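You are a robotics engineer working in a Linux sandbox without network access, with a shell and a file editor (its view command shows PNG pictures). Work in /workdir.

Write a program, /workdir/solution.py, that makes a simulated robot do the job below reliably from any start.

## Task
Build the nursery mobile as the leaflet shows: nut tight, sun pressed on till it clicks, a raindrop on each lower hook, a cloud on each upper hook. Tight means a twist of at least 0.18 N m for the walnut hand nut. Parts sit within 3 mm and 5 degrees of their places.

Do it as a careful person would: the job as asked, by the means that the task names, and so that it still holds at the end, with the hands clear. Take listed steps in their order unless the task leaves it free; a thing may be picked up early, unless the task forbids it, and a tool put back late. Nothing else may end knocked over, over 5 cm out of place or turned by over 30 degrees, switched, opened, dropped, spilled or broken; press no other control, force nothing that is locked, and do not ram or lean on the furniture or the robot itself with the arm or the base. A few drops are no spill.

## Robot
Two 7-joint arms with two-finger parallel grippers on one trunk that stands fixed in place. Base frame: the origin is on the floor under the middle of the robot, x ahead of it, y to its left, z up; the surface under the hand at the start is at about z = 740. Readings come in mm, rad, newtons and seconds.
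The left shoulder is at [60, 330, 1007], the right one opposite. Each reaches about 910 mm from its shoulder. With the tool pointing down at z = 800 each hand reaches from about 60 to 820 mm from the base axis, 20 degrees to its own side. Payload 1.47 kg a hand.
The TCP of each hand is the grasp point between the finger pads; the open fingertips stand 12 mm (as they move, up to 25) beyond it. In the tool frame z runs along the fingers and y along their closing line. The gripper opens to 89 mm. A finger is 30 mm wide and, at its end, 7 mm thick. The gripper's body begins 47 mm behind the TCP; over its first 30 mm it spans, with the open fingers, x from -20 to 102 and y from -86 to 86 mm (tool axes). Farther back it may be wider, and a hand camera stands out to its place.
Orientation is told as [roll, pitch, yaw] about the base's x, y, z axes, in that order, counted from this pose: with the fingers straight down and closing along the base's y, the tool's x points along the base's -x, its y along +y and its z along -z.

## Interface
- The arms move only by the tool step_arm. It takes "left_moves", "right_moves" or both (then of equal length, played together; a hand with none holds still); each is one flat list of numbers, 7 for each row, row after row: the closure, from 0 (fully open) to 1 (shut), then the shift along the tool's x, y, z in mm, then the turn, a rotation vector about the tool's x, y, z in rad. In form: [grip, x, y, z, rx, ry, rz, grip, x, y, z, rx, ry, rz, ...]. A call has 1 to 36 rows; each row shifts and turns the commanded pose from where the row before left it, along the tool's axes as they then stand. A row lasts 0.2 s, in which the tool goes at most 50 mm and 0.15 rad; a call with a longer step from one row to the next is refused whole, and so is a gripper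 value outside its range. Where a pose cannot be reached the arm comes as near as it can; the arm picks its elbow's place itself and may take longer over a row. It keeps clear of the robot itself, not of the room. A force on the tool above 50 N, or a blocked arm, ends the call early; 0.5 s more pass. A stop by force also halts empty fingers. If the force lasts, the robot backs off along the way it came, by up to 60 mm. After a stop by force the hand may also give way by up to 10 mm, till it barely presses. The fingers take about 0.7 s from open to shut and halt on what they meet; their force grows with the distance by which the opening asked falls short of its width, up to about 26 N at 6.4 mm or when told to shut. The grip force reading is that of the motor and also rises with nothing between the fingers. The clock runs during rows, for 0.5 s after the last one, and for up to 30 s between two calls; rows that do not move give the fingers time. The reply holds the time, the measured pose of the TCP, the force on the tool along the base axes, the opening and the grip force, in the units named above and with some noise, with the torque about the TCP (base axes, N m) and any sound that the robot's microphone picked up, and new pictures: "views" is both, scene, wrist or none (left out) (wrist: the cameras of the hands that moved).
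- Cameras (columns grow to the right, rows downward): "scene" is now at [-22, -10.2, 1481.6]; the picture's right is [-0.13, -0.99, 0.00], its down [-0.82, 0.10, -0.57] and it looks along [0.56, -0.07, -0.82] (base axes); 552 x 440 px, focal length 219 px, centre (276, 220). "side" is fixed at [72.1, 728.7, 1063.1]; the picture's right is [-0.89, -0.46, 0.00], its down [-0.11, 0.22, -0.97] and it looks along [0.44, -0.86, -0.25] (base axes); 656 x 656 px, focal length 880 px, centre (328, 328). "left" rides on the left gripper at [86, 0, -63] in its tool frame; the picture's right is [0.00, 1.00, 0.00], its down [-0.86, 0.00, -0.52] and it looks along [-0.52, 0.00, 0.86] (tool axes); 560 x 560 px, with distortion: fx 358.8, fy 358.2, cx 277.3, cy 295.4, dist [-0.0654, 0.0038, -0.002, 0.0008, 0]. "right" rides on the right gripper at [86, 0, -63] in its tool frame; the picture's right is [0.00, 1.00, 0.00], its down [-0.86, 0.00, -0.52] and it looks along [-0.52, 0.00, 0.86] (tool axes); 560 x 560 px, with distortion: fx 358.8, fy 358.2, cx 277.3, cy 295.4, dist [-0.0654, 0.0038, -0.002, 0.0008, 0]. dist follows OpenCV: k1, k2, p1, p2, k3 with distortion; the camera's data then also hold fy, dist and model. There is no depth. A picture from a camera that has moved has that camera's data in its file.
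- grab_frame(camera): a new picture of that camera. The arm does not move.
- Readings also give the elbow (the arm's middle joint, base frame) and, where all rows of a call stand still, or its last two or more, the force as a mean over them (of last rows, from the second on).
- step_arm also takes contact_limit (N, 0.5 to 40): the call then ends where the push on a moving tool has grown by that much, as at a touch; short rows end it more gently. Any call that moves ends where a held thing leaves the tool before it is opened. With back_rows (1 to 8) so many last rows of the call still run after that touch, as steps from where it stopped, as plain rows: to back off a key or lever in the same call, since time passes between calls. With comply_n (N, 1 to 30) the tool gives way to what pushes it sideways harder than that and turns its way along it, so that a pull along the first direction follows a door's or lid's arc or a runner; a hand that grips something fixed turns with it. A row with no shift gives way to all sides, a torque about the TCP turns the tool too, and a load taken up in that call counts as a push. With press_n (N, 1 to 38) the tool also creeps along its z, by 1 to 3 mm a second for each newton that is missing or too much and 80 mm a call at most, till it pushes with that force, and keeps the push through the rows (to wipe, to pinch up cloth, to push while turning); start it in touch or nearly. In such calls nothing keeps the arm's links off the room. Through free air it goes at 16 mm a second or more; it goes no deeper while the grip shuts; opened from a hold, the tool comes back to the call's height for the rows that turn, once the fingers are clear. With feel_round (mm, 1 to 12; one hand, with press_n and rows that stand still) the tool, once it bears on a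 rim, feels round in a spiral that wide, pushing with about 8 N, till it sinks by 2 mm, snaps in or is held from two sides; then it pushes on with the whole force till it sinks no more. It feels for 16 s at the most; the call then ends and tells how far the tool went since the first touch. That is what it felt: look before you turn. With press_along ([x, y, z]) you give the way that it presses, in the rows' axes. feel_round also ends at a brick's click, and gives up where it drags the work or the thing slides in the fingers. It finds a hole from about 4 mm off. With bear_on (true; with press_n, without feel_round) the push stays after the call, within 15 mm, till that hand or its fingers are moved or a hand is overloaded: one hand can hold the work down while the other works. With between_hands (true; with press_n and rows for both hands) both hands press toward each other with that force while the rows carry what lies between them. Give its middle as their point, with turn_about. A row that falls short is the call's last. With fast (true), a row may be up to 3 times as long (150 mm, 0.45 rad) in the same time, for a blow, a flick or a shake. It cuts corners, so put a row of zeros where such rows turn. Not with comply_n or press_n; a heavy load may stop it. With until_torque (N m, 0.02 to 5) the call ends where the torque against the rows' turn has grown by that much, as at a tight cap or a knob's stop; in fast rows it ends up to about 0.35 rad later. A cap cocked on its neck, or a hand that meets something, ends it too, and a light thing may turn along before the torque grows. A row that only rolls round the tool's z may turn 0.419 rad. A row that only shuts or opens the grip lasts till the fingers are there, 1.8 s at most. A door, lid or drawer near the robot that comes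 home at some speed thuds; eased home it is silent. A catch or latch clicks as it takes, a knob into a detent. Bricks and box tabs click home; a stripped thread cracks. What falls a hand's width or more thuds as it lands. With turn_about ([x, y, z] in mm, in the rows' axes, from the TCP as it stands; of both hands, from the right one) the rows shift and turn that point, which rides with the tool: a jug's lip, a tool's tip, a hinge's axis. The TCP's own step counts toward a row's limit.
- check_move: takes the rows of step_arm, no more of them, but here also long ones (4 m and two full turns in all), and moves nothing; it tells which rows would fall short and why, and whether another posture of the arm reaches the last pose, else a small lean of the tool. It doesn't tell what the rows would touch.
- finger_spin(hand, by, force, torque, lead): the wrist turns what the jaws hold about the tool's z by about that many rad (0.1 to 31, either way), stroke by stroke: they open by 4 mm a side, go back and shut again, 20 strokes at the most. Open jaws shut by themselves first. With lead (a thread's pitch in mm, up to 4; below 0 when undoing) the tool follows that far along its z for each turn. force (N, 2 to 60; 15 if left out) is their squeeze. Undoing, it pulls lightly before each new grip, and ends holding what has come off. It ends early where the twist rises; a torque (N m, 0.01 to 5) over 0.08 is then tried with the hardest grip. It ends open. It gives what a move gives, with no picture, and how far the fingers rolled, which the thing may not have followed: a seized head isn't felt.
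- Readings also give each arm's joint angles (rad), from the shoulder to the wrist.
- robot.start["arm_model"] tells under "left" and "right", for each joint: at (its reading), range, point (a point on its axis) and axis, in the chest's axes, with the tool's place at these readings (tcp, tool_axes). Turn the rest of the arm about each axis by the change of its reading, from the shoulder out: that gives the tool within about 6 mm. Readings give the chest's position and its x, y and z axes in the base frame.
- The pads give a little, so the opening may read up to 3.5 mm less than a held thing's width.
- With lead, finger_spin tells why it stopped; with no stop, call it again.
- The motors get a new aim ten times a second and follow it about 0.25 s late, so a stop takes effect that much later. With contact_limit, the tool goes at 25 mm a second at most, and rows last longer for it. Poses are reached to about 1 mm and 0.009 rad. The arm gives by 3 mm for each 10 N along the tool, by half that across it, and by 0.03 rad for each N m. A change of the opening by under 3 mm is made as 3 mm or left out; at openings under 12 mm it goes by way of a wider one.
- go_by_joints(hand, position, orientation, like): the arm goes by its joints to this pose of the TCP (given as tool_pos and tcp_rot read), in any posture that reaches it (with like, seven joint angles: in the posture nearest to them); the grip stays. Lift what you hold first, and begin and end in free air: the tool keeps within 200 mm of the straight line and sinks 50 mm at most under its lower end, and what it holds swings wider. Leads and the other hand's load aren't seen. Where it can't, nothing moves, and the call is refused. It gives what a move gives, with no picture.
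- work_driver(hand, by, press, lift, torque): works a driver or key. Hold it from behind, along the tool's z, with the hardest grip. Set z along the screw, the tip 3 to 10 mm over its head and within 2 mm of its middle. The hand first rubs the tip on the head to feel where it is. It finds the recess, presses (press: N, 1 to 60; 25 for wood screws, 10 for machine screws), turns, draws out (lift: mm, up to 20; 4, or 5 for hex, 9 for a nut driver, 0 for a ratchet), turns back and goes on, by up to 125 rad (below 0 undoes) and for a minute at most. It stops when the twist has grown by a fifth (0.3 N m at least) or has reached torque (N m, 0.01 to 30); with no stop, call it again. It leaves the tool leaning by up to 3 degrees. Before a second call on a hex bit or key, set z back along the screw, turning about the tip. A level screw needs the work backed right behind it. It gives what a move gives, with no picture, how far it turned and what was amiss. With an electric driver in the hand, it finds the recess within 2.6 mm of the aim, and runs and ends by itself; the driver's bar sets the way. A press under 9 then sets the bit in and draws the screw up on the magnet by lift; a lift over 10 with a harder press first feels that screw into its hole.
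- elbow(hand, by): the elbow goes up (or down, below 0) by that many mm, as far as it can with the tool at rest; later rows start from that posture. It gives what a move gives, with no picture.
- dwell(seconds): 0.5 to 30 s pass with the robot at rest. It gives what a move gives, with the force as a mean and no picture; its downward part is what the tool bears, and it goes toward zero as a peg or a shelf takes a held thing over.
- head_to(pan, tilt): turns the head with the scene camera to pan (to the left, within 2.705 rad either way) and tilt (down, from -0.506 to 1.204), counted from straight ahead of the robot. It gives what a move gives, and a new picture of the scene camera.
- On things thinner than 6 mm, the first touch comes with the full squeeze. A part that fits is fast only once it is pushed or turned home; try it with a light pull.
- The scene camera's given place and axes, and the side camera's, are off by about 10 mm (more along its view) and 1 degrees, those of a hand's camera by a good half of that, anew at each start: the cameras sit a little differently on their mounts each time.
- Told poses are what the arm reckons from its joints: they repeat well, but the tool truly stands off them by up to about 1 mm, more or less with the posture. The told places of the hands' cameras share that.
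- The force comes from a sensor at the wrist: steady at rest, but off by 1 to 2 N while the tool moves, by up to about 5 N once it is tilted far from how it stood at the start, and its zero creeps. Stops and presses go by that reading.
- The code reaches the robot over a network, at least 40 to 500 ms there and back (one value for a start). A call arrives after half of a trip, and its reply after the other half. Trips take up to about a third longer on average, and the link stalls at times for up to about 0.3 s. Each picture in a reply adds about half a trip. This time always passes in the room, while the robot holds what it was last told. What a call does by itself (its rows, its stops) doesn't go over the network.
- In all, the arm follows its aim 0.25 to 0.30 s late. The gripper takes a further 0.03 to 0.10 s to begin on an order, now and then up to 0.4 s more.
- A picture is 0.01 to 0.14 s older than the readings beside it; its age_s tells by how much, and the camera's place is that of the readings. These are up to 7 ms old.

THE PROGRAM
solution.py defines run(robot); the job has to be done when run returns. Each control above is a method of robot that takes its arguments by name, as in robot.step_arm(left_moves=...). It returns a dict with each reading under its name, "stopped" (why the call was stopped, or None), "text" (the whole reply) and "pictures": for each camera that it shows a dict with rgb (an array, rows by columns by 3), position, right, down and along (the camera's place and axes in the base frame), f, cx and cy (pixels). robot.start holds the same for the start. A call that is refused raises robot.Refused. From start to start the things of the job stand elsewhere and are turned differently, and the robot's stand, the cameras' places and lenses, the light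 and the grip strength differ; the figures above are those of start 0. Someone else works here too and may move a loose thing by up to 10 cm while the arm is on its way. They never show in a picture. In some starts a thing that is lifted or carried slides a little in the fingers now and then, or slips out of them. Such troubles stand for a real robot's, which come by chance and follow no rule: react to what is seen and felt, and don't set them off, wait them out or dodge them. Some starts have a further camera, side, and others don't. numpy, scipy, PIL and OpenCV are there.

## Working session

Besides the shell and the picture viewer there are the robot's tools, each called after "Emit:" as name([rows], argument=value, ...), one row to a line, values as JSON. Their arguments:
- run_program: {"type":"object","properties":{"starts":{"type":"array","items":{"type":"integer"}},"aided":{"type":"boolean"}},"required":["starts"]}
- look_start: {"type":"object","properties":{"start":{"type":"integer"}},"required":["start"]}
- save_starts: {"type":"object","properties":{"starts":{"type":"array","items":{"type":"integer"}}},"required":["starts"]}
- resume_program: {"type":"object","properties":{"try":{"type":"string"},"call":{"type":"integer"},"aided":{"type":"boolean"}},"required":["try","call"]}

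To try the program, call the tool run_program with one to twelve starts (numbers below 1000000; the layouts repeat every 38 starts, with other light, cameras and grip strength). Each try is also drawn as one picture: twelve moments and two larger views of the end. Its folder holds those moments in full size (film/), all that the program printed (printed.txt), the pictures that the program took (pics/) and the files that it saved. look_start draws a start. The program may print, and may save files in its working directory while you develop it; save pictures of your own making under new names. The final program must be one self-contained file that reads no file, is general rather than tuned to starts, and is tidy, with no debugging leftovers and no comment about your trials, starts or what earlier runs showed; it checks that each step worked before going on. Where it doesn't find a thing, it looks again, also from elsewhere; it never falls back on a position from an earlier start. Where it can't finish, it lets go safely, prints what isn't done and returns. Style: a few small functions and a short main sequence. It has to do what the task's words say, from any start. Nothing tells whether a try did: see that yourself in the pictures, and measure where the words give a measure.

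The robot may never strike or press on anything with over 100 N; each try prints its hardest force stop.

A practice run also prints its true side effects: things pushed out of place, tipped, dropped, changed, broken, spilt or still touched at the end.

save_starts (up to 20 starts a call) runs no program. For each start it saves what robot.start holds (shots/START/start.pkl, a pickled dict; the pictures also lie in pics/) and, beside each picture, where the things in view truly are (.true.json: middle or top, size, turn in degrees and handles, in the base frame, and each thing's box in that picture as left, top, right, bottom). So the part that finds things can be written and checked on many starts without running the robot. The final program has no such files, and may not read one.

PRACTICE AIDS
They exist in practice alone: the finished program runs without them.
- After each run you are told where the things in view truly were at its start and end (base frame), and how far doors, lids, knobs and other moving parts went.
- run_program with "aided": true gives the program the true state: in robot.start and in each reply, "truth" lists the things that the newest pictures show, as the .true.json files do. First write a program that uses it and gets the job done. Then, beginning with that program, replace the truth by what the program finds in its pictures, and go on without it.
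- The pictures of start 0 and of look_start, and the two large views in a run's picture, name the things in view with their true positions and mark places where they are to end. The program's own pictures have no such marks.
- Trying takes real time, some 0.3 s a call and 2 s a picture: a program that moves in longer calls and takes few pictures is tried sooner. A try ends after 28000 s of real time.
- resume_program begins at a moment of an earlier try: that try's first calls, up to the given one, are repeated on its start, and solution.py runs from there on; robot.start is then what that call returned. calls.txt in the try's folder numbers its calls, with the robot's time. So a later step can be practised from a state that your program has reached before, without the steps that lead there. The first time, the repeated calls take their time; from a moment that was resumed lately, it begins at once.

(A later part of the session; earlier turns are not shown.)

```bash
cd /workdir; cat src/50_plan.py
```

```text
# ---------------------------------------------------------------- finding room

ENOUGH, PLENTY = 5., 16.


def fixtures():
    """Balls round the leaflet, the spools, the cloth and the window sill, in the frame of the work place."""
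    leaflet = [(173 + 145 * up, y, 265 * up - 7, 16) for up in np.linspace(0, 1, 14) for y in range(-198, 199, 18)]
    spools = [(x, y, z, 19) for x in (102, 166, 230) for y in (-358, -421) for z in (0, 14, 28)]
    cloth = [(x, y, 17, 22) for x in range(40, 301, 25) for y in (320, 350, 380)]
    sill = [(x, WALL, 215, 35) for x in range(-800, -360, 40)]
    return np.array(leaflet + spools + cloth + sill)


def placed(where, balls):
    return np.column_stack([carried(where, balls[:, :3]), balls[:, 3]])


def bounds(balls):
    return np.array([(balls[:, :3] - balls[:, 3:]).min(0), (balls[:, :3] + balls[:, 3:]).max(0)])


def from_above(goals, height=80.):
    """For each goal, the way straight down to it."""
    goals = np.reshape(goals, (-1, 4, 4))
    return np.stack([pose(z=height) @ goals, goals], 1)


def alike(kind):
    """The turns about its upright axis that leave a thing of this kind as it was."""
    return np.array([pose(yaw=yaw) for yaw in angles(kind.symmetry or 16)])


def shortest(stops, free):
    """The postures of the shortest route from the first stop to the second, on which all postures are free."""
    lengths, tried = cdist(stops, stops) + .5, set()
    while True:
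        onward, route = dijkstra(lengths, indices=1, return_predecessors=True)[1], [0]
        if onward[0] < 0:
            return []
        while route[-1] != 1:
            route.append(onward[route[-1]])
        legs = set(zip(route, route[1:])) - tried
        if not legs:
            return list(stops[route[1:]])
        tried |= legs
        for a, b in legs:
            if not free(np.linspace(stops[a], stops[b], int(abs(stops[a] - stops[b]).max() / .04) + 3)).all():
                lengths[a, b] = lengths[b, a] = np.inf


@dataclass(eq=False)
class Plan:
    """Which arm takes a part with which grip from which of its like poses, and the way that it brings it along."""
    worth: float
    arm: Arm
    part: Part
    grip: Grip
    start: np.ndarray
    way: np.ndarray


class Cell:
    """The two arms, and what is known of the things round them."""

    def __init__(self, robot):
        self.arms = [Arm(robot, 'left'), Arm(robot, 'right')]
        self.frame, self.base, self.holder = None, Part(BASE, mounted=True), Part(HOLDER)
        self.parts = [Part(kind) for kind in (*STACK, *[DROP, CLOUD] * 4)]
        self.errand, self.setbacks, self.random = None, 0, np.random.default_rng(0)

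    def varied(self, worths):
        """After setbacks the worths of choices are shuffled somewhat, so that another one is tried."""
        return worths * self.random.uniform(1 - .15 * min(self.setbacks, 2), 1, np.shape(worths))

    def other(self, arm):
        return self.arms[arm is self.arms[0]]

    def first(self, kind):
        return next(part for part in self.parts if part.kind is kind)

    def loose(self, *kinds):
        """The parts, of these kinds or of all, that are known to lie about."""
        return [part for part in self.parts if part.pose is not None and not part.mounted
                and (part.kind in kinds or not kinds) and not any(arm.load is part for arm in self.arms)]

    def mobile(self):
        return [part for part in (self.base, *self.parts) if part.mounted]

    def busy(self, arm):
        """A list with the balls round this arm, if it holds something and so stays where it is."""
        return [] if arm.load is None else [arm.balls()]

    def obstacles(self, *without, extra=()):
        things = [part for part in (*self.loose(), *self.mobile(), self.holder, *extra)
                  if part.pose is not None and part not in without]
        columns = [(*arm.chain.point[0, :2], z, 70) for arm in self.arms for z in range(780, 1050, 60)]
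        columns += [(-120, 0, z, 60) for z in range(780, 1500, 60)]
        return np.vstack([placed(self.frame, fixtures()), columns,
                          *(placed(part.pose, part.kind.shape.balls) for part in things)])

    def clearance(self, arm, joints, balls, opening, load=None):
        """For each posture, the least room round the hand, arm and load. The fingers may come a little nearer."""
        joints = np.atleast_2d(joints)
        good, room = ~np.isnan(joints[:, 0]), np.full(len(joints), -np.inf)
        if not good.any():
            return room
        tools, centres, radii = arm.limbs(joints[good])
        shoulder = self.other(arm).chain.point[1]
        balls = np.vstack([balls, [*shoulder, 135], [*shoulder + 130 * UP, 125]])
        hand = hand_boxes(opening) if load is None else np.concatenate([hand_boxes(opening), load[None]])
        nearest = cdist(centres.reshape(-1, 3), balls[:, :3]) - balls[:, 3]
        gaps = [(nearest.min(1).reshape(len(tools), -1) - radii).min(1)]
        rows, columns = np.nonzero(cdist(carried(tools, -50 * UP[None])[:, 0], balls[:, :3]) - balls[:, 3] < 175)
        local = np.einsum('ni,nij->nj', balls[columns, :3] - tools[rows, :3, 3], tools[rows, :3, :3])
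        for number, (low, high) in enumerate(hand):
            outside = size(np.maximum(np.maximum(low - local, local - high), 0)) - balls[columns, 3]
            np.minimum.at(gaps[0], rows, outside + 3 * (number < 4))
        body = carried(tools, corners(hand[4:9]).reshape(-1, 3))
        gaps.append((body[..., 2] - ground(self.frame, body)).min(1) + 9)
        gaps.append((centres[..., 2] - radii).min(1) - BOARD)
        gaps.append((carried(inverse(self.frame), centres)[..., 1] - radii).min(1) - WALL)
        room[good] = np.min(gaps, 0)
        return room

    def rooms(self, arm, ways, grips, balls, back=80):
        """The room that each grip has on each way of a part, and on the empty hand's way to and from its end."""
        tools = np.array([ways @ grip.tool for grip in grips])
        tools = np.concatenate([tools[:, :, -1:] @ [pose(z=-back), pose(z=-back / 2)], tools], 2)
        joints = arm.chain.solve(tools)
        room = self.clearance(arm, joints, balls, grips[0].wide).reshape(tools.shape[:3]).min(2)
        joints = joints.reshape(*tools.shape[:3], 7)
        tips = carried(tools[:, :, -1], corners(hand_boxes(grips[0].width)[:2]).reshape(-1, 3))
        fit = (np.ptp(joints, axis=2).max(2) < 1.2) & ((tips[..., 2] - ground(self.frame, tips)).min(2) > -1.5)
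        wrists = tools[:, :, -1, 1, 3] - 800 * tools[:, :, -1, 1, 2]
        strain = .3 * abs(joints[:, :, -1, 6]) + np.maximum(0, 1 - wrists / arm.rest[1, 3])
        return self.varied(np.where(fit, np.minimum(room, PLENTY) / (1 + strain / PLENTY), -np.inf))

    def plan(self, part, ways, balls, grips=None):
        """The best plan to bring a part along one of these ways, on which the balls stand."""
        grips, starts = grips or part.kind.grips, part.pose @ alike(part.kind)
        ways = np.concatenate([ways @ turn for turn in alike(part.kind)])
        plans = {}
        for arm in self.arms:
            if arm.load is not None:
                continue
            around = np.vstack([self.obstacles(part), *self.busy(self.other(arm))])
            taking = self.rooms(arm, from_above(starts, grips[0].lift), grips, around)
            bringing = self.rooms(arm, ways, grips, balls, 40)
            PLANS.append((part.kind.name, part.pose[:3, 3], np.degrees(heading(part.pose)), arm.side, taking, bringing.max(1)))  #DBG
            for rank, (grip, take, bring) in enumerate(zip(grips, taking, bringing)):
                plan = Plan(min(take.max(), bring.max()), arm, part, grip, starts[take.argmax()], ways[bring.argmax()])
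                plans[plan] = min(plan.worth, ENOUGH) + plan.worth + .2 * (take.max() + bring.max()) - 3 * rank ** .3
        return max(plans, key=plans.get)

    def travel(self, arm, tool):
        """Takes the hand to a pose, by way of raised postures where the direct way is not free."""
        balls = np.vstack([self.obstacles(), self.other(arm).balls()])
        load = arm.load and bounds(placed(arm.hold, arm.load.kind.shape.balls))
        ends, places = np.array([arm.joints, arm.chain.solve(tool)[0]]), np.array([arm.tool, tool])[:, :3, 3]
        if np.isnan(ends).any():
            raise Trouble(f'the {arm.side} hand cannot reach there')
        at_ends = self.clearance(arm, ends, balls, arm.opening, load)
        at_ends -= .2 * abs(at_ends) + 1

        def free(postures):
            """The room asked for grows with the distance from both ends."""
            points = arm.chain.forward(postures)[0][:, :3, 3]
            need = np.minimum((at_ends + growth * cdist(points, places)).min(1), margin)
            return ((self.clearance(arm, postures, balls, arm.opening, load) > need)
                    & (points[:, 2] > min(*places[:, 2], 900) - 3))

        for margin, growth, count in ((18, .1, 0), (18, .1, 20), (9, .02, 40)):
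            stops = [ends] + [near[free(near)][:count] for near in map(arm.chain.around, ends[:count])]
            if route := shortest(np.vstack(stops), free):
                return arm.swing(*route)
        note('no way', ends, at_ends, [len(stop) for stop in stops])  #DBG
        raise Trouble(f'no free way for the {arm.side} arm')

    def park(self, arm):
        if gap_between(arm.tool, arm.rest) > 10:
            self.travel(arm, arm.rest)

    def take_over(self, arm):
        """Makes this arm the working one. If it stands in the other one's way out, it goes first."""
        if self.other(arm).load is None:
            try:
                self.park(self.other(arm))
            except Trouble:
                self.park(arm)
                self.park(self.other(arm))

    def viewpoint(self, arm, target, distance):
        """The handiest tool pose with a steep view of a point, and its worth. It faces a load of the other hand."""
        sight, other = unit(np.array([0, -.16, 1])) * distance, self.other(arm)
        leans = (0, .3) if other.load is None else (0, -.3, -.55)
        tools = np.array([pose(yaw=yaw, pitch=lean) @ DOWN for yaw in angles(12) for lean in leans])
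        tools[:, :3, 3] = target - carried(tools @ arm.mount, sight[None])[:, 0]
        joints = arm.chain.solve(tools)
        room = self.clearance(arm, joints, np.vstack([self.obstacles(), *self.busy(other)]), arm.opening)
        worth = self.varied(np.minimum(room, 30)) - 100 * (room < 15) - 4 * np.nan_to_num(size(joints - arm.joints))
        if other.load is not None:
            worth += 20 * unit((tools @ arm.mount)[:, :3, 3] - target) @ (other.tool[:3, 2] + UP)
        return tools[np.argmax(worth)], worth.max()

    def look_at(self, target, distance, *arms):
        """A steep view of a point, by the handiest of these arms or of both."""
        tool, worth, arm = max(((*self.viewpoint(arm, target, distance), arm) for arm in arms or self.arms),
                               key=lambda choice: choice[1])
        if worth < -50:
            raise Trouble('there is no room to look')
        self.take_over(arm)
        self.travel(arm, tool)
        return arm.look()

    def look_twice(self, arm, tool, axis, twice=True):
        """Takes the hand to a pose, with a picture from there and one from farther round an upright axis."""
        turned = stirred(tool, pose(*axis), np.outer([1.3, -1.3, .9, -.9, .5, -.5], [0, 0, 0, 0, 0, 1]))
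        joints = arm.chain.solve([tool, *turned])
        room = self.clearance(arm, joints[1:], np.vstack([self.obstacles(), self.other(arm).balls()]), arm.opening)
        views = []
        for place in turned[(room > 15) & (abs(joints[1:] - joints[0]).max(1) < 2)][:twice]:
            with suppress(Trouble):
                self.travel(arm, place)
                views.append(arm.look())
        self.travel(arm, tool)
        return views + [arm.look()]
```

```bash
cd /workdir; cat src/70_handle.py src/80_steps.py
```

```text
# ---------------------------------------------------------------- handling parts

def pick(cell, plan):
    """Takes a part from where it lies, or from the other hand, and lifts it."""
    arm, part, grip, giver = plan.arm, plan.part, plan.grip, cell.other(plan.arm)
    note('pick', part.kind.name, arm.side, part.pose[:3, 3], 'worth', plan.worth, 'grip', list(part.kind.grips).index(grip) if grip in part.kind.grips else 'body')  #DBG
    if plan.worth < 0:
        raise Trouble(f'there is no room to take the {part.kind.name}')
    if giver.load is not part:
        cell.take_over(arm)
    arm.spread(grip.wide)
    part.pose = plan.start
    views = [cell.look_at(spot(part), 230, arm)] if part.kind is TEAL_RING else []
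    twice = part.kind in STACK or not stands(part)
    views += cell.look_twice(arm, part.pose @ grip.tool @ pose(z=-80), spot(part), twice)
    find_again(part, views)
    if lies(part):
        grip = replace(grip, tool=pose(yaw=-heading(inverse(plan.start) @ part.pose)) @ grip.tool)
    tool = part.pose @ grip.tool
    arm.glide(tool @ pose(z=-35), tool, limit=3.)
    offset = difference(inverse(arm.tool) @ tool, np.eye(4)) * [1, 0, 1, 0, 1, 0]
    arm.spread(grip.tight)
    note('  shut', arm.gap, arm.force, offset)  #DBG
    if not arm.has(grip.width):
        arm.spread(grip.wide)
        raise Trouble(f'the fingers missed the {part.kind.name}')
    arm.load, arm.grip, arm.origin = part, grip, part.pose
    arm.hold = nudged(np.eye(4), offset)[0] @ inverse(grip.tool)
    if giver.load is part:
        giver.release()
        cell.park(giver)
    learn_hold(arm)
    on_post = size((part.pose - cell.base.pose)[:2, 3]) < 20 and part.pose[2, 3] > BOARD + 80
    lifted = pose(z=grip.lift + 50 * on_post) @ arm.tool
    arm.trail = [lifted @ pose(z=grip.lift - 80), lifted][grip.lift == 80:]
    arm.withdraw()


def let_go(arm, where, back=75):
    part, part.pose = arm.load, where
    arm.release(back)
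    return part


def feel_in(arm, seat):
    """Lowers the tool to its seat. Where the load is held up, it taps round that place till the load goes on."""
    rounds = (0, 1, 0), (1.1, 6, .02), (2.1, 12, .04), (3.2, 18, .02)
    pattern = [pose(radius * np.cos(turn), radius * np.sin(turn), 0, twist * np.cos(3 * turn))
               for radius, count, twist in rounds for turn in angles(count)]
    limit, stride, slack = TOUCH.get(arm.load.kind, (3.5, 2.5, 9))
    aim, level = seat, np.inf
    while True:
        arm.line(pose(z=-1.5) @ aim, limit, stride)
        short = arm.tool[2, 3] - seat[2, 3]
        note('  tap', (aim - seat)[:2, 3], 'short', short, arm.force)  #DBG
        if short < slack:
            return
        if short < level - 3:
            level, aims = short, [pose(*aim[:3, 3]) @ offset @ pose(*-aim[:3, 3]) @ aim for offset in pattern]
        if not aims:
            raise Trouble(f'the {arm.load.kind.name} does not go in')
        aim = aims.pop(0)
        arm.line(pose(z=3) @ arm.tool)
        arm.line(pose(z=short + 3) @ aim)


def ease_over(arm, seat):
    """Lowers the soft ring to its seat past the post's shoulder, which can't be felt through it.

    The ring is tipped to hook its near side behind the shoulder, and then wiggled level. If it ends up askew,
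    it is taken no further: once let go, it slides down, or it stays on the shoulder and is taken again.
    """
    middle = pose(*(seat @ arm.hold @ pose(z=5))[:3, 3], heading(seat))
    steps = ((3.5, 0, 86, .22), (3.5, 0, 78, .22), (1.5, .9, 77, .22), (0, -.9, 76.5, .22), (-1.5, .9, 76, .2),
             (-2.5, -.9, 75.5, .18), (-3.5, .9, 74.5, .1), (-3.5, -.9, 73.5, .05), (-2.5, 0, 70, 0), (-2.5, 0, 64, 0))
    way = stirred(seat, middle, [(out, aside, up, 0, tip, 0) for out, aside, up, tip in steps])
    arm.glide(way[0])
    for tool in way[1:]:
        arm.line(tool, stride=2.)
    with suppress(Trouble):
        if check_hold(arm, arm.look()) > .5 and gap_between(arm.tool @ arm.hold, middle @ pose(z=59)) < 6:
            feel_in(arm, pose(z=seat[2, 3] - arm.tool[2, 3]) @ arm.tool)


def put_down(cell, arm, seat):
    """Sets the load on the board, or the post back into its holder. Seat: the tool's pose there."""
    cell.travel(arm, pose(z=80) @ seat)
    arm.glide(pose(z=30) @ seat)
    if arm.load.kind is POST and not lies(arm.load):
        feel_in(arm, seat)
    else:
        arm.line(pose(z=-.7) @ seat, 2.5, 2.5)
    let_go(arm, seat @ arm.hold, 40)
    arm.line(pose(z=40) @ arm.tool, 12.)


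def free_places(cell, part):
    """Poses for a part on the board, clear of the mobile and the other things, freest first. What lies stays so."""
    def extent(thing):
        balls = placed(thing.pose, thing.kind.shape.balls)
        return (size(balls[:, :2] - spot(thing)[:2]) + balls[:, 3]).max()

    points = grid(cell.frame, (-180, 125), (-270, 271))[::15, ::15].reshape(-1, 3)
    others = [other for other in (*cell.loose(), cell.holder) if other is not part and other.pose is not None]
    free = np.min([size((points - spot(other))[:, :2]) - extent(other) for other in others]
                  + [size(points - cell.base.pose[:3, 3]) - 125], 0) - extent(part)
    worth = np.minimum(free, 40) - .03 * size(points - spot(part))
    if lies(part):
        rest, yaws = pose(*-spot(part)[:2], -lowest(part.kind, part.pose) - 1) @ part.pose, angles(6)
    else:
        rest, yaws = np.eye(4), angles(4 * part.kind.symmetry)[:4] if part.kind.symmetry else [0.]
    return [pose(*point, yaw) @ rest for point in points[free > 15][np.argsort(-worth[free > 15])] for yaw in yaws]


def body_grips(part, bulge, leaning=False):
    """Grips at a bulge in which the fingers close along a level line: from above, or also leaning."""
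    leans, turns, lift = ((.35, -.35, .7, -.7, 1.1), bulge.turns, 12.) if leaning else ((), (0.,), 80.)
    x, y, _ = part.pose[:3, 2 if lies(part) else 1]
    centre, end = carried(part.pose, np.array([bulge.centre]))[0], np.sign(bulge.centre[0])
    styles = [(0, 0, 9), (0, 9, 9), (0, -9, 9)] + [(lean, 9 * np.sign(lean), 6.5) for lean in leans]
    tools = [inverse(part.pose) @ pose(*centre + rise * UP, np.arctan2(y, x) + turn + flip, lean) @ DOWN
             @ pose(aside, 0, depth - fingertip(bulge.tight or bulge.width))
             for rise in (0, 4.5) for lean, aside, depth in styles for turn in turns for flip in (0, np.pi)]
    return [Grip(tool, bulge.width + 13, bulge.tight, bulge.width, lift) for tool in tools
            if not end or tool[0, 2] * end < -.5]


def handiest_grips(cell, part):
    """A few grips of one sort that have room to take a part where it is. Leaning ones reach in under the mobile."""
    sorts = [] if lies(part) else [part.kind.grips + part.kind.spare_grips]
    sorts += [body_grips(part, bulge, True) for bulge in part.kind.body]
    best, most = [], 0
    for grips in filter(None, sorts):
        starts = from_above(part.pose @ alike(part.kind), grips[0].lift)
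        room = np.max([cell.rooms(arm, starts, grips, cell.obstacles(part)).max(1) for arm in cell.arms], 0)
        if most < min(room.max(), ENOUGH):
            most = room.max()
            best = [grip for grip, own in zip(grips, room) if own >= .7 * most][:6]
    return best


def move_aside(cell, part, prospect):
    """Moves a part to a free place, if there is one that gives it a better prospect. Tells whether it did."""
    best, start, least, grips = None, part.pose, max(prospect() + 2, 0), handiest_grips(cell, part)
    for goal in free_places(cell, part)[:60 * bool(grips)]:
        part.pose = goal
        onward, part.pose = prospect(), start
        if onward > least:
            plan = cell.plan(part, from_above(goal), cell.obstacles(part), grips)
            if plan.worth > 0:
                best, least = plan, onward
                if least > PLENTY - 5:
                    break
    note('aside', part.kind.name, start[:3, 3], least, best and best.way[-1][:3, 3])  #DBG
    if best is not None:
        pick(cell, best)
        put_down(cell, best.arm, best.way[-1] @ best.grip.tool)
        find_again(part, [best.arm.look()])
    return best is not None


def plan_to_right(cell, part):
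    """The best plan to take a lying part by its body and hold it upright for the other hand, over the board."""
    near, height = max(300, cell.frame[0, 3] - 160), 900 if part.kind is POST else 1010
    places = np.array([[pose(x, 0, height, yaw)] for x in (near, near + 60) for yaw in angles(12)])
    for bulge in part.kind.body[:3 if part.kind is POST else 1]:
        plan = cell.plan(part, places, cell.obstacles(part), body_grips(part, bulge))
        if plan.worth > 1:
            break
    return plan


def offer(cell, plan):
    """Holds a part that lay on its side upright, and sees with both cameras how it is turned."""
    arm, part = plan.arm, plan.part
    cell.travel(arm, plan.way[-1] @ plan.grip.tool)
    part.pose = arm.tool @ arm.hold
    find_again(part, [cell.look_at(spot(part), 230, cell.other(arm)), arm.look()])


def fetch(cell, kind, ways, ignored=()):
    """Takes a part of this kind in a grip that suits one of the ways, on which the ignored things don't count."""
    def planned(part):
        return plan_to_right(cell, part) if lies(part) else cell.plan(part, ways, cell.obstacles(part, *ignored))

    def take(plan):
        for thing in sorted(cell.loose(), key=lambda thing: size(spot(thing) - spot(part)))[:3]:
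            movable = thing.kind is not POST or lies(thing)
            if plan.worth < ENOUGH and movable and move_aside(cell, thing, lambda: planned(part).worth):
                plan = planned(part)
        pick(cell, plan)
        return plan

    if not cell.loose(kind):
        raise Trouble(f'no {kind.name} is to be seen')
    first = max(map(planned, cell.loose(kind)), key=lambda plan: plan.worth + 4 * lies(plan.part))
    part = first.part
    if not lies(part):
        return take(first)
    offer(cell, take(first))
    if planned(part).worth < ENOUGH:
        move_aside(cell, part, lambda: PLENTY * stands(part))
    return take(planned(part))


def put_back(cell, arm):
    """Sets the load down where it came from or at a free place, else on whatever is under it."""
    arm.load.pose = arm.origin
    goals = np.array([arm.origin] * int(arm.origin[2, 3] < 800) + free_places(cell, arm.load)[:80])
    room = cell.rooms(arm, from_above(goals), [replace(arm.grip, tool=inverse(arm.hold))], cell.obstacles())[0]
    for goal in goals[np.argsort(-np.minimum(room, 0), kind='stable')[:3]]:
        with suppress(Trouble):
            cell.take_over(arm)
            return put_down(cell, arm, goal @ inverse(arm.hold))
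        arm.withdraw()
    arm.line(pose(z=BOARD + 25 - arm.tool[2, 3]) @ arm.tool, 3.)
    let_go(arm, None)


def recover(cell):
    """Frees both hands, putting back what they still hold."""
    for arm in cell.arms:
        arm.withdraw()
        if arm.load is not None:
            arm.spread(0.)
            if arm.gap < 1.2:
                arm.load.pose, arm.load = None, None
    for arm in cell.arms:
        if arm.load is not None:
            put_back(cell, arm)


# ---------------------------------------------------------------- the steps of the job

TRIES = 6


def hook(cross, kind, number):
    """The frame of a hook for this sort of ornament: under its dip, at the cross's foot, with x outward."""
    _, hollow, bearing = HOOKS[kind]
    return cross @ pose(yaw=bearing + number * np.pi / 2) @ pose(hollow)


def on_hook(where, kind, out=0., up=-3.5, lean=0.):
    """The pose of an ornament with its eye at this place of a hook's frame; by default, as it hangs."""
    return where @ pose(out, 0, up, pitch=lean) @ pose(z=-kind.eye, yaw=np.pi / 2)


def hook_ways(where, kind):
    """An ornament's ways over a hook's ball to the dip. They lean the hand more or less away from the post."""
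    steps = (34, 30), (30, 16), (16, 15), (11, 10.5), (0, 4)
    return np.array([[on_hook(where, kind, out, up, lean - out / 140) for out, up in steps] for lean in (.13, .2, .3)])


def make_room(cell):
    """Moves away the parts that could not be reached any more once the crosses are on the post."""
    foot = cell.base.pose @ pose(z=4)
    coming = [Part(kind, foot @ pose(z=height)) for kind, (_, height) in STACK.items()]
    coming += [Part(kind, on_hook(hook(foot @ pose(z=STACK[cross][1]), kind, number), kind))
               for kind, (cross, _, _) in HOOKS.items() for number in range(4)]

    def prospect(part):
        turn = min(cell.parts.index(part), len(STACK))
        balls = cell.obstacles(part, *cell.parts[:turn], extra=coming[:turn] if part.kind in STACK else coming)
        starts = from_above(part.pose @ alike(part.kind))
        grips = body_grips(part, part.kind.body[0]) if lies(part) else part.kind.grips[:1 if part.kind is DROP else 3]
        return max(cell.rooms(arm, starts, grips, balls).max() for arm in cell.arms)

    for part in cell.loose(SLEEVE, RED_RING, NUT, SUN, DROP, CLOUD):
        if gap_between(part.pose, foot) < 180 and prospect(part) < ENOUGH + 2:
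            move_aside(cell, part, lambda: prospect(part))


def landmark(cell):
    """The part that the next one of the stack goes on, the shape to know it by, and that shape's height."""
    post = cell.first(POST)
    if not post.mounted:
        return cell.base, BASE.shape, 24
    if not cell.first(SLEEVE).mounted:
        return post, SHAFT, 200
    return post, Shape(STUD), 200


def stack(cell, kind):
    """Puts a part on the post, or the post into the base."""
    below, shape, height = landmark(cell)
    release, end = (level + 4 * (kind is POST) for level in STACK[kind])
    entry = 20 if kind is POST else 207 - release
    plan = fetch(cell, kind, from_above(below.pose @ pose(z=release), entry + 65), cell.mobile())
    arm, goal = plan.arm, inverse(below.pose) @ plan.way[-1]
    rest = goal @ pose(z=end - release if kind is LARGE_CROSS else 0)
    cell.errand = plan.part, below.pose @ rest
    views = cell.look_twice(arm, plan.way[0] @ inverse(arm.hold), below.pose[:3, 3])
    check_hold(arm, views[-1])
    track(cell, below, views, shape, height, 3 if len(views) > 1 else .3)
    seat = below.pose @ goal @ inverse(arm.hold)
    arm.glide(pose(z=entry + 6) @ seat)
    if kind is TEAL_RING:
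        ease_over(arm, seat)
    else:
        feel_in(arm, seat)
    if kind is POST:
        arm.wait(4, press_n=10)
    confirm(cell, arm, let_go(arm, below.pose @ rest))


def steady(cell, arm):
    """Presses the base down with shut fingers, between two arms of the large cross, and keeps it so."""
    press = grip(33, 0, 0, 0, -.66, (0, 24), np.pi)
    ways = np.array([[cell.base.pose @ pose(yaw=np.pi / 4 + turn + aside) @ pose(47)]
                     for aside in (0, .15, -.15) for turn in angles(4)])
    room = cell.rooms(arm, ways, [press], cell.obstacles(cell.base, cell.first(TEAL_RING)))
    tool = ways[room.argmax(), 0] @ press.tool
    cell.take_over(arm)
    arm.spread(0.)
    cell.travel(arm, tool @ pose(z=-80))
    arm.glide(tool @ pose(z=-12))
    arm.wait(3)
    idle = arm.force
    if arm.line(tool @ pose(z=6), 3., 2.):
        raise Trouble('the base is not under the fingers')
    along, steps = unit(.45 * UP - .55 * arm.tool[2, :3]), np.zeros((6, 6))
    for _ in range(4):
        arm.play(steps, press_n=25, bear_on=True, press_along=along.tolist())
        sideways = (arm.force - idle) * [1, 1, 0]
        note('steady', arm.side, arm.tool[:3, 3], arm.force, 'idle', idle)  #DBG
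        if size(sideways) < 3:
            break
        steps[0, :3] = .17 * sideways @ arm.tool[:3, :3]


def tighten(cell):
    """Runs the nut down and tightens it, while the other hand keeps the base from turning along."""
    nut, seat = cell.first(NUT), cell.first(POST).pose[2, 3] + STACK[NUT][1]
    left, right = cell.arms
    tools = from_above(nut.pose @ alike(NUT))
    rooms = [cell.rooms(arm, tools, NUT.grips, cell.obstacles(*cell.mobile()))[0] for arm in cell.arms]
    arm = right if rooms[1].max() > ENOUGH else left
    steady(cell, cell.other(arm))
    arm.spread(NUT.grips[0].wide)
    nut.pose = tools[np.argmax(rooms[arm is right]), -1]
    views = cell.look_twice(arm, nut.pose @ NUT.grips[0].tool @ pose(z=-70), nut.pose[:3, 3])
    track(cell, nut, views, NUT.shape, 9, 3)
    arm.glide(nut.pose @ NUT.grips[0].tool)
    for _ in range(5):
        reply = arm.call('finger_spin', hand=arm.side, by=31, force=15, torque=.25, lead=1.25)
        nut.pose[2, 3] = max(seat, nut.pose[2, 3] - reply['fingers rolled'] * 1.25 / (2 * np.pi))
        note('spin', arm.tool[:3, 3], reply['text'][:200].split('\n')[0], [line for line in reply['text'].split('\n') if 'roll' in line or 'stopped' in line])  #DBG
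        if 'rose to the torque' in reply['text']:
            break
    else:
        raise Trouble('the nut does not get tight')
    arm.grip = NUT.grips[0]
    arm.release()
    cell.other(arm).withdraw()
    if nut.pose[2, 3] > seat + 2:
        raise Trouble('the nut is stuck before its seat')


def press_sun(cell):
    """Presses the sun down with shut fingers till it clicks."""
    sun = cell.first(SUN)
    arm = min(cell.arms, key=lambda arm: gap_between(arm.tool, sun.pose))
    top = pose(*sun.pose[:2, 3], sun.pose[2, 3] + 55, heading(arm.tool @ DOWN)) @ DOWN
    cell.travel(arm, pose(z=25) @ top)
    arm.spread(0.)
    arm.trail = [pose(z=60) @ top]
    arm.line(pose(z=-8) @ top, 2., 2.)
    note('sun top', arm.tool[:3, 3], top[2, 3])  #DBG
    clicked = any(arm.wait(5, press_n=force).get('heard') for force in (18, 24, 32))
    note('pressed', clicked, arm.tool[:3, 3], arm.force)  #DBG
    arm.withdraw()
    if not clicked:
        raise Trouble('the sun did not click')


def straighten(cell, part, cross, where):
    """Pinches a twisted ornament's eye beside the wire and lets it drop into the dip of its hook anew.

    It is let go turned against the twist that the leaning fingers give it as they open.
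    """
    kind, part.pose, part.mounted = part.kind, None, False
    pinch = grip(kind.eye, 16, 0, 2.4, 0, (20, 13))
    ways = np.concatenate([on_hook(where, kind, 0, 3, lean) @ alike(kind) for lean in (.1, .25, .4)])
    room = np.array([cell.rooms(arm, ways[:, None], [pinch], cell.obstacles(cross))[0] for arm in cell.arms])
    arm, way = cell.arms[room.max(1).argmax()], ways[room.max(0).argmax()]
    if room.max() < 0:
        raise Trouble(f'there is no room to straighten the {kind.name}')
    cell.take_over(arm)
    arm.spread(pinch.wide)
    cell.travel(arm, way @ pinch.tool @ pose(z=-75))
    before = cross.pose
    track(cell, cross, [arm.look()], Shape(hooks(*HOOKS[kind][1:])), 11, .3)
    way, where = cross.pose @ inverse(before) @ [way, where]
    arm.glide(way @ pinch.tool, limit=3.)
    arm.spread(pinch.tight)
    arm.line(pose(z=7) @ way @ pose(yaw=-.4 * way[2, 1]) @ pinch.tool)
    arm.load, arm.grip = part, pinch
    return confirm(cell, arm, let_go(arm, on_hook(where, kind)))


def hang(cell, kind, number):
    """Threads an ornament's eye over a hook."""
    cross = cell.first(HOOKS[kind][0])
    plan = fetch(cell, kind, hook_ways(hook(cross.pose, kind, number), kind), [cross])
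    arm, way = plan.arm, inverse(cross.pose) @ plan.way
    cell.errand = plan.part, on_hook(hook(cross.pose, kind, number), kind)
    cell.travel(arm, plan.way[0] @ inverse(arm.hold))
    view = arm.look()
    check_hold(arm, view)
    track(cell, cross, [view], Shape(hooks(*HOOKS[kind][1:])), 11, .3)
    tools = cross.pose @ way @ inverse(arm.hold) @ pose(-1.2)
    arm.glide(tools[1], limit=3.)
    arm.glide(*tools[2:], limit=2.5, stride=4.)
    arm.line(tools[-1] @ pose(20.3 + 1.2, 0, 26) @ pose(yaw=TWIST.pop()) @ pose(-21.5, 0, -26)) if TWIST else None  #DBG
    twist = confirm(cell, arm, let_go(arm, on_hook(hook(cross.pose, kind, number), kind)))
    for _ in range(3):
        if twist > .07:
            twist = straighten(cell, plan.part, cross, hook(cross.pose, kind, number))


def hooks_from_left(cell, kind):
    cross = cell.first(HOOKS[kind][0])
    return sorted(range(4), key=lambda number: -hook(cross.pose, kind, number)[1, 3])


def attempt(cell, step, *arguments):
    """Does a step. After trouble it frees the hands, looks round and begins the step anew."""
    if begin(cell, step, arguments):  #DBG
        return  #DBG
    for cell.setbacks in range(TRIES):
        try:
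            errand, cell.errand = cell.errand, None
            if errand and errand[0].pose is None and look_on_mobile(cell, *errand):
                if errand[0].mounted:
                    return
            elif cell.setbacks and cell.frame is not None:
                survey(cell)
                make_room(cell)
            return step(cell, *arguments)
        except Trouble as trouble:
            print(f'{step.__name__}: {trouble}')
            note('TROUBLE', trouble)  #DBG
            recover(cell)
            if cell.setbacks == TRIES - 1:
                raise


def run(robot):
    robot = watched(robot)  #DBG
    cell = Cell(robot)
    try:
        attempt(cell, find_base)
        attempt(cell, survey)
        for kind in STACK:
            if kind in (POST, LARGE_CROSS):
                attempt(cell, make_room)
            attempt(cell, stack, kind)
            if kind is NUT:
                attempt(cell, tighten)
        attempt(cell, press_sun)
        for kind in HOOKS:
            for number in hooks_from_left(cell, kind):
                attempt(cell, hang, kind, number)
    except Trouble as trouble:
        missing = [part.kind.name for part in cell.parts if not part.mounted]
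        print(f'Not finished, because {trouble}. Not in place: {", ".join(missing) or "nothing"}.')
    for arm in cell.arms if cell.frame is not None else ():
        with suppress(Trouble):
            cell.park(arm)
    finish(cell)  #DBG
```

```bash
cd /workdir; cat src/60_look.py; sed -n 60,150p src/10_geometry.py
```

```text
# ---------------------------------------------------------------- looking round

def calibrate(arm, shift):
    """Finds how the hand's camera really sits, from the outlines of its own fingers. Gives a view of the board."""
    side, sights = np.sign(arm.rest[1, 3]), []
    arm.swing(arm.chain.solve(pose(440 + shift, 20 + 60 * side, 1070, -side * np.pi / 2, .45) @ DOWN)[0])
    for opening in (22., 45., 67., 89.):
        arm.spread(opening)
        view = View(arm.look().picture, np.eye(4), NOMINAL_MOUNT, arm.gap)
        view.free[5:-5, 5:-5] = 1
        sights.append((view, fingers(arm.gap)))
    guesses = [pose(x, y, z) for x in range(-15, 16, 3) for y in range(-12, 13, 3) for z in range(-18, 19, 3)]
    rough = explore(sights, guesses, np.zeros(3), [1.5, 1.5, 1.5, .008, .008, .008], (3, 2, 1.2, .8))
    fine = refine(sights, rough, np.eye(4), [8, 8, 8, .03, .03, .03], (6, 4, 3, 2, 1.5, 1.5))
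    note('calibrate', arm.side, match(sights, fine), difference(fine, np.eye(4)))  #DBG
    if match(sights, fine)[0] < .5:
        raise Trouble(f'the {arm.side} camera does not show the fingers clearly')
    arm.mount = inverse(fine) @ NOMINAL_MOUNT
    view = View(view.picture, arm.tool, arm.mount, arm.gap)
    arm.swing(arm.chain.solve(arm.rest)[0])
    return view


def aim_camera(cell, arm):
    """Corrects the camera's tilt by how the base's hole wanders as the hand turns over it. Gives the hole's poses."""
    cell.take_over(arm)
    posture = np.nan_to_num(arm.chain.solve([pose(*cell.base.pose[:2, 3], 1030, yaw) @ DOWN for yaw in (0, np.pi)]))
    posture, holes, tools = posture[np.argmax(posture[:, 3])], [], []
    for posture[6] in (-2.1, 0, 2.1):
        cell.travel(arm, arm.chain.forward(posture)[0][0])
        where, quality = fit([(arm.look(), BASE.shape)], cell.base.pose, 24, [3, 3, 0, 0, 0, .05], [9, 9, 0, 0, 0, 1])
        if quality < FOUND:
            raise Trouble('the base is not where it was')
        holes.append(where @ pose(z=24))
        tools.append(arm.tool)
    points, pivot = np.array(holes)[:, :, 3:], 20 * UP
    seen, true = ((inverse(tools) @ point).mean(0)[:3, 0] - pivot for point in (points, points.mean(0)))
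    arm.mount = stirred(arm.mount, pose(*pivot), np.r_[0, 0, 0, np.cross(unit(seen), unit(true))])[0]
    note('aim', arm.side, points.mean(0)[:3, 0], 'bias', seen - true, 'spread', (inverse(tools) @ (points - points.mean(0)))[:, :2, 0].ravel().round(1).tolist(), [np.degrees(heading(hole)) for hole in holes])  #DBG
    return holes


def find_base(cell):
    """Brings both arms to rest, with their cameras calibrated, and finds the mobile's base."""
    for arm in cell.arms:
        arm.line(pose(z=max(0, 1100 - arm.tool[2, 3])) @ arm.tool, stride=40.)
    for arm in cell.arms:
        arm.swing(arm.chain.solve(arm.rest)[0])
    views = [calibrate(arm, (0, 50, -50)[cell.setbacks % 3]) for arm in cell.arms]
    where, quality = search(views, BASE, grid(pose(z=BOARD), (300, 720), (-200, 260)))
    note('base', where is not None and where[:3, 3], quality)  #DBG
    if quality < FOUND:
        raise Trouble('the base is not to be seen')
    cell.frame = cell.base.pose = pose(*where[:2, 3], BOARD, (heading(where) + np.pi / 4) % (np.pi / 2) - np.pi / 4)
    holes = np.array([hole for arm in cell.arms for hole in aim_camera(cell, arm)])
    cell.frame = cell.base.pose = pose(*holes[:, :2, 3].mean(0), BOARD, heading(holes.mean(0)))


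def vacant(cell, point):
    """Whether a part could be at this place: it is neither another known thing nor part of the surroundings."""
    x, y, _ = carried(inverse(cell.frame), point[None])[0]
    taken = [size(spot(part)[:2] - point[:2]) < part.kind.spot[1] + 13
             for part in (*cell.loose(), cell.base, cell.holder) if part.pose is not None]
    return not (any(taken) or x < -220 or (x > 165 and abs(y) < 225) or (x > 92 and y < -325))


def identify(cell, views):
    """Gives a pose to each thing that has none, as far as the views show it. The plainest kinds come first."""
    area = floor_under(cell.frame, work_place(cell.frame))
    kinds = TEAL_RING, RED_RING, SUN, DROP, SMALL_CROSS, SLEEVE, CLOUD, NUT, LARGE_CROSS
    for kind, mark in [(kind, kind.spot) for kind in kinds] + [(SLEEVE, (*SLEEVE.fallen[:3], 12))]:
        lost = [part for part in cell.parts if part.kind is kind and part.pose is None]
        points = [point for point in patches(views, area, *mark) if vacant(cell, point)] if lost else []
        doubtful = {}
        for point in points[:22 + 3 * len(lost)]:
            if lost and vacant(cell, point):
                where, quality = locate(views, kind, point, cell.frame)
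                note('identify', kind.name, quality, true_error(Part(kind), where) if quality else '')  #DBG
                if quality and quality > SURE + .06 * (tilt(where) > .05) and vacant(cell, spot(Part(kind, where))):
                    lost.pop().pose = where
                elif quality > FOUND - .08:
                    doubtful[Part(kind, where)] = quality
        for part in sorted(doubtful, key=doubtful.get, reverse=True):
            with suppress(Trouble):
                if lost and vacant(cell, spot(part)):
                    point = floor_under(cell.frame, spot(part))
                    where, quality = locate([cell.look_at(spot(part), 230)], kind, point, cell.frame)
                    note('inspect', kind.name, doubtful[part], quality, true_error(part, where) if quality else '')  #DBG
                    if quality > SURE - .08:
                        lost.pop().pose = where


def find_post(cell, views):
    """Finds the post in its holder, or else where it fell: standing, by its pink foot, or lying, by its stud."""
    post, area = cell.first(POST), work_place(cell.frame)
    where, quality = search(views, FULL_HOLDER, grid(cell.frame, (-200, 160), (-290, 290)))
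    note('holder', quality)  #DBG
    post.pose = None
    if quality > .52:
        cell.holder.pose, post.pose = where, where @ pose(z=2)
    elif cell.holder.pose is not None:
        feet = patches(views, floor_under(cell.frame, area), PINK, 6, 20, 30)
        feet = [point for point in feet if vacant(cell, point)]
        found = [locate(views, POST, point, cell.frame) for point in feet[:12]]
        for height in (12, 36):
            studs = [point for point in patches(views, area, GREY, 1, 14, height) if vacant(cell, point)]
            found += [locate_by_stud(views, point + height * UP) for point in studs[:12]]
        where, quality = max(found, key=lambda result: result[1], default=(None, 0))
        note('post', quality, true_error(post, where))  #DBG
        post.pose = where if quality > .52 else None


def survey(cell):
    """Looks over the work place, and again from other places, till it is known where all the parts are."""
    left, right = cell.arms
    targets = [(right, 50, -120), (right, 50, -320), (right, -120, -320), (right, -120, -120),
               (left, -120, 60), (left, -100, 230), (left, 80, 230), (left, 50, 40)]
    for shift, distance in ((0, 330), (-45, 290), (45, 290)):
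        views = []
        for arm, x, y in targets:
            with suppress(Trouble):
                views.append(cell.look_at((cell.frame @ pose(x + shift, y + shift))[:3, 3], distance, arm))
        record('survey', views=views, frame=cell.frame)  #DBG
        for part in cell.loose():
            sights = best_sights(views, part.kind, spot(part))
            if sights and refit(part, [view for view, _ in sights])[1] < FOUND:
                note('gone', part.kind.name, part.pose[:3, 3])  #DBG
                part.pose = None
        if not cell.first(POST).mounted:
            find_post(cell, views)
        identify(cell, views)
        compare(cell)  #DBG
        if all(part.pose is not None for part in cell.parts):
            return
    if cell.first(POST).pose is None:
        raise Trouble('the post is not to be seen')


def learn_hold(arm):
    """Sees how the load sits in the fingers, and keeps its outline just as it shows there."""
    grip, kind = arm.grip, arm.load.kind
    squash = np.diag([1, min(1., arm.gap / grip.width) if grip.tight else 1., 1, 1])
    shape = Shape(moved(inverse(arm.hold) @ squash @ arm.hold, kind.shape.probes))
    view, turn = arm.look().in_hand(), .05 if kind in (LARGE_CROSS, SMALL_CROSS) else 1e-4
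    prior = arm.hold  #DBG
    arm.hold = refine([(view, shape)], arm.hold, pose(z=17), [1.5, .3, .1, .003, .003, turn])
    arm.outline = view.traced(shape, arm.hold)
    record('learn', view=view, kind=kind.name, shape=shape, prior=prior, firm=arm.hold)  #DBG
    note('  learn', match([(view, shape)], arm.hold), match([(view, arm.outline)], arm.hold), difference(arm.hold, prior), true_error(arm.load, arm.tool @ arm.hold))  #DBG


def check_hold(arm, view):
    """Sees that the load is still in the hand, and whether it has slid there. Tells how well it matches."""
    sights, height = [(view.in_hand(), arm.outline)], (inverse(arm.hold) @ pose(z=17))[2, 3]
    turn = .03 * (arm.load.kind in (LARGE_CROSS, SMALL_CROSS))
    sunk = np.array([pose(*-way * arm.tool[2, :3] * [1, 0, 1]) @ arm.hold for way in range(10, 41, 2)])
    near, far = (fit(sights, guesses, height, [1, 0, spread, 0, .04, turn], [1, .3, 4, .003, .02, turn])
                 for guesses, spread in ((arm.hold, 4), (sunk, 1)))
    slid, quality = far if far[1] > near[1] + .12 else near
    record('hold', view=sights[0][0], kind=arm.load.kind.name, shape=arm.outline, prior=arm.hold, firm=slid)  #DBG
    note('hold', arm.load.kind.name, arm.gap, match(sights, arm.hold), 'slid', quality, difference(slid, arm.hold), true_error(arm.load, arm.tool @ arm.hold))  #DBG
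    if quality < .25 or not arm.has(arm.grip.width):
        raise Trouble(f'the {arm.load.kind.name} is not in the hand')
    if quality > match(sights, arm.hold)[0] + .08:
        arm.hold = slid
    return quality


def track(cell, part, views, shape, height, rise):
    """Sees where a part of the mobile is, by a shape in its frame; the rest of the mobile is shifted with it."""
    sights = [(view, shape) for view in views]
    turn = .02 * (part.kind not in (POST, BASE))
    where, quality = fit(sights, part.pose, height, [2, 2, 0, 0, 0, turn], [4, 4, rise, 0, 0, turn * 3])
    record('track', views=views, kind=part.kind.name, shape=shape, prior=part.pose, fit=where)  #DBG
    note('track', part.kind.name, quality, where[:3, 3], difference(where, part.pose))  #DBG
    if quality < .3:
        raise Trouble(f'the {part.kind.name} is not where it was')
    where[2, 3] = part.pose[2, 3]
    shift = pose(*(where - part.pose)[:3, 3])
    for other in cell.mobile():
        other.pose = shift @ other.pose
    part.pose = where


def confirm(cell, arm, part):
    """Sees that a part that was just let go is at its goal, if need be from other places. Tells its twist there."""
    turn = .15 if part.kind.eye else .05 * bool(part.kind.symmetry)
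    for distance in (0, 200, 260):
        looker = cell.other(arm) if distance > 200 else arm
        view = cell.look_at(spot(part), distance, looker) if distance else arm.look()
        where, quality = fit([(view, part.kind.shape)], part.pose, part.kind.spot[3],
                             [1.5, 1.5, 0, 0, 0, turn], [3, 3, .5, .02, .02, turn * 2])
        record('confirm', view=view, kind=part.kind.name, prior=part.pose, fit=where)  #DBG
        note('confirm', part.kind.name, quality, difference(where, part.pose), true_error(part, part.pose))  #DBG
        if quality > (.55 if part.kind is TEAL_RING else .35) and gap_between(where, part.pose) < 7:
            part.mounted = True
            return abs(difference(where, part.pose)[5])
    part.pose = None
    raise Trouble(f'the {part.kind.name} did not stay in its place')


def look_on_mobile(cell, part, goal):
    """Looks for a lost part at its goal and, if it goes on the post, above that. Tells whether it is there."""
    kind, views = part.kind, []
    reach, turn = (1 if kind.eye or kind is POST else BOARD + 216 - goal[2, 3]), .05 * bool(kind.symmetry)
    for arm in cell.arms:
        with suppress(Trouble):
            views.append(cell.look_at(spot(Part(kind, goal)) + reach / 2 * UP, 240, arm))
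    yaws = angles(8 * kind.symmetry)[:8] if kind.symmetry and reach > 1 else [0.]
    guesses = np.array([pose(z=rise) @ goal @ pose(yaw=yaw) for rise in np.arange(0, reach, 2) for yaw in yaws])
    if not views:
        return False
    sights = [(view, kind.shape) for view in views]
    where, quality = fit(sights, guesses, kind.spot[3], [2, 2, 1, .12, .12, turn], [3, 3, 2, .1, .1, .2])
    record('mobile', views=views, kind=kind.name, prior=goal, fit=where)  #DBG
    note('on mobile', kind.name, quality, difference(where, goal), true_error(part, where))  #DBG
    if quality > .48:
        part.mounted = where[2, 3] < goal[2, 3] + 5 and gap_between(where, goal) < 9
        part.pose = goal if part.mounted else where
    return quality > .48

def size(vectors):
    return np.linalg.norm(vectors, axis=-1)


def unit(vectors):
    return vectors / np.maximum(size(vectors), 1e-9)[..., None]


def angles(count):
    return np.arange(count) * 2 * np.pi / count


def heading(matrix):
    return np.arctan2(matrix[1, 0], matrix[0, 0])


def tilt(matrix):
    return np.arccos(np.clip(matrix[2, 2], -1, 1))


def gap_between(a, b):
    return size(a[:3, 3] - b[:3, 3])


def fingertip(gap):
    return np.sqrt(55 ** 2 - (gap / 2 - 9) ** 2) - 30


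def hand_boxes(gap):
    """Low and high corners of boxes round the gripper, in the tool frame. The first four are the fingers."""
    tip, half, wide = fingertip(gap), gap / 2, min(90, 54 + gap / 2)
    return np.array([[-15.5, half, tip - 11, 15.5, half + 7, tip], [-15.5, -half - 7, tip - 11, 15.5, -half, tip],
                     [-15.5, half, tip - 62, 15.5, half + 14, tip - 11],
                     [-15.5, -half - 14, tip - 62, 15.5, -half, tip - 11],
                     [-22, -wide, -104, 22, wide, -42], [-28, -55, -150, 28, 55, -47], [-61, -21, -125, -25, 21, -81],
                     [73, -16, -107, 113, 16, -58], [25, -12, -140, 80, 12, -85]]).reshape(-1, 2, 3)


def corners(boxes):
    return np.stack([boxes[:, [i, j, k], [0, 1, 2]] for i in (0, 1) for j in (0, 1) for k in (0, 1)], 1)


class Chain:
    """Kinematics of one arm, for many postures at once. The third joint stays at zero: elbow up."""

    def __init__(self, model, chest):
        self.zero, self.range = np.array(model['at']), np.array(model['range'])
        self.point, self.axis = np.array(model['point']) + chest, unit(np.array(model['axis']))
        self.tool = pose(*(np.array(model['tcp']) + chest))
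        self.tool[:3, :3] = Rotation.from_matrix(np.transpose(model['tool_axes'])).as_matrix()

    def forward(self, joints):
        """Tool poses, and a point on each joint's axis with that axis."""
        joints = np.atleast_2d(joints)
        link, points, axes = np.tile(np.eye(4), (len(joints), 1, 1)), [], []
        for point, axis, angle in zip(self.point, self.axis, (joints - self.zero).T):
            points.append(carried(link, point[None])[:, 0])
            axes.append(link[:, :3, :3] @ axis)
            link = link @ nudged(pose(*point), np.outer(angle, np.r_[0, 0, 0, axis])) @ pose(*-point)
        return link @ self.tool, np.stack(points, 1), np.stack(axes, 1)

    def solve(self, tools):
        """Postures for these tool poses; NaN where there is none well within the joints' ranges."""
        tools = np.reshape(tools, (-1, 4, 4))
        joints = np.tile([0., 0., 0., 1.6, 0., 1.2, 0.], (len(tools), 1))
        reach = tools[:, :3, 3] - 150 * tools[:, :3, 2] - self.point[0]
        joints[:, 0] = np.arctan2(reach[:, 1], reach[:, 0]) * self.axis[0, 2]
        now, _, axes = self.forward(joints)
        flat = np.cross(np.cross(axes[:, 6], tools[:, :3, 0]), axes[:, 6])
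        joints[:, 6] = np.arctan2((np.cross(now[:, :3, 0], flat) * axes[:, 6]).sum(1), (now[:, :3, 0] * flat).sum(1))
        weight = np.array([1, 1, 1, 300, 300, 300])
        for _ in range(25):
            now, points, axes = self.forward(joints)
            error = difference(tools, now) * weight
            jacobian = np.concatenate([np.cross(axes, now[:, None, :3, 3] - points), axes], 2) * weight
            jacobian[:, 2] = 0
            step = np.linalg.solve(jacobian @ np.swapaxes(jacobian, 1, 2) + 50 * np.eye(7),
                                   jacobian @ error[..., None])[..., 0]
            joints += step / np.maximum(1, abs(step).max(1) / .4)[:, None]
        joints[:, 6] = (joints[:, 6] + np.pi) % (2 * np.pi) - np.pi
        within = (joints > self.range[:, 0] + .15) & (joints < self.range[:, 1] - .15)
        good = (size(error) < 1) & within.all(1) & (joints[:, 3] > .5) & (abs(joints[:, 4]) < 1.7)
        return np.where(good[:, None], joints, np.nan)

    def around(self, joints):
        """This posture and others near it, with the tool more or less raised."""
        random = np.random.default_rng(0)
        steps = random.normal([0, 0, 110, 0, 0, 0], [60, 60, 40, .15, .15, .3], (150, 6))
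        postures = self.solve(nudged(self.forward(joints)[0][0], steps * random.uniform(.1, 2, (150, 1))))
        return np.vstack([postures[abs(postures - joints).max(1) < 1.5], joints])
```

```bash
cd /workdir; ls; ls runs* tries* 2>/dev/null | head -30; ls shots | head -80
```

```text
__pycache__
ba0.py
build.py
cal0.pkl
cal0.py
cal1.py
cal2.py
cal2_cam.pkl
cal2_tool.pkl
cams.pkl
collect.py
dev.py
e1.py
e10.py
e11.py
e2.py
e3.py
e4.py
e5.py
e6.py
e7.py
e8.py
e9.py
ed.py
fake.py
fake2.py
final_045.py
final_046.py
hdr.py
kin0.py
lay.py
lib0.py
mont.py
mounts.pkl
off.py
p1.py
pics
r1.py
r2.py
r3.py
r4.py
r5.py
r6.py
rec_000_hold.pkl
rec_000_learn.pkl
rect.py
runs
sh
shots
show.py
solution.py
src
start0
t1.py
t10.py
t11.py
t12.py
t13.py
t14.py
t15.py
t16.py
t17.py
t18.py
t19.py
t2.py
t20.py
t21.py
t22.py
t23.py
t24.py
t25.py
t26.py
t27.py
t28.py
t29.py
t3.py
t30.py
t31.py
t32.py
t33.py
t34.py
t4.py
t5.py
t5s.sh
t6.py
t7.py
t8.py
t9.py
truth.py
v
vis0.py
x
runs:
003_start0
004_start0
005_start0
006_start0
006_start1
006_start2
007_start0
008_start0
009_start0
010_start0
011_start0
012_start0
013_start0
014_start0
015_start0
016_start0
017_start0
018_start0
019_start0
020_start19
020_start37
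021_start1
021_start12
021_start20
021_start24
021_start31
021_start34
021_start4
022_start0
0
1
10
11
115
12
127
13
14
15
16
17
18
19
2
20
21
22
23
24
25
26
27
28
29
3
30
31
32
33
34
35
36
37
38
39
4
5
6
7
8
9
```

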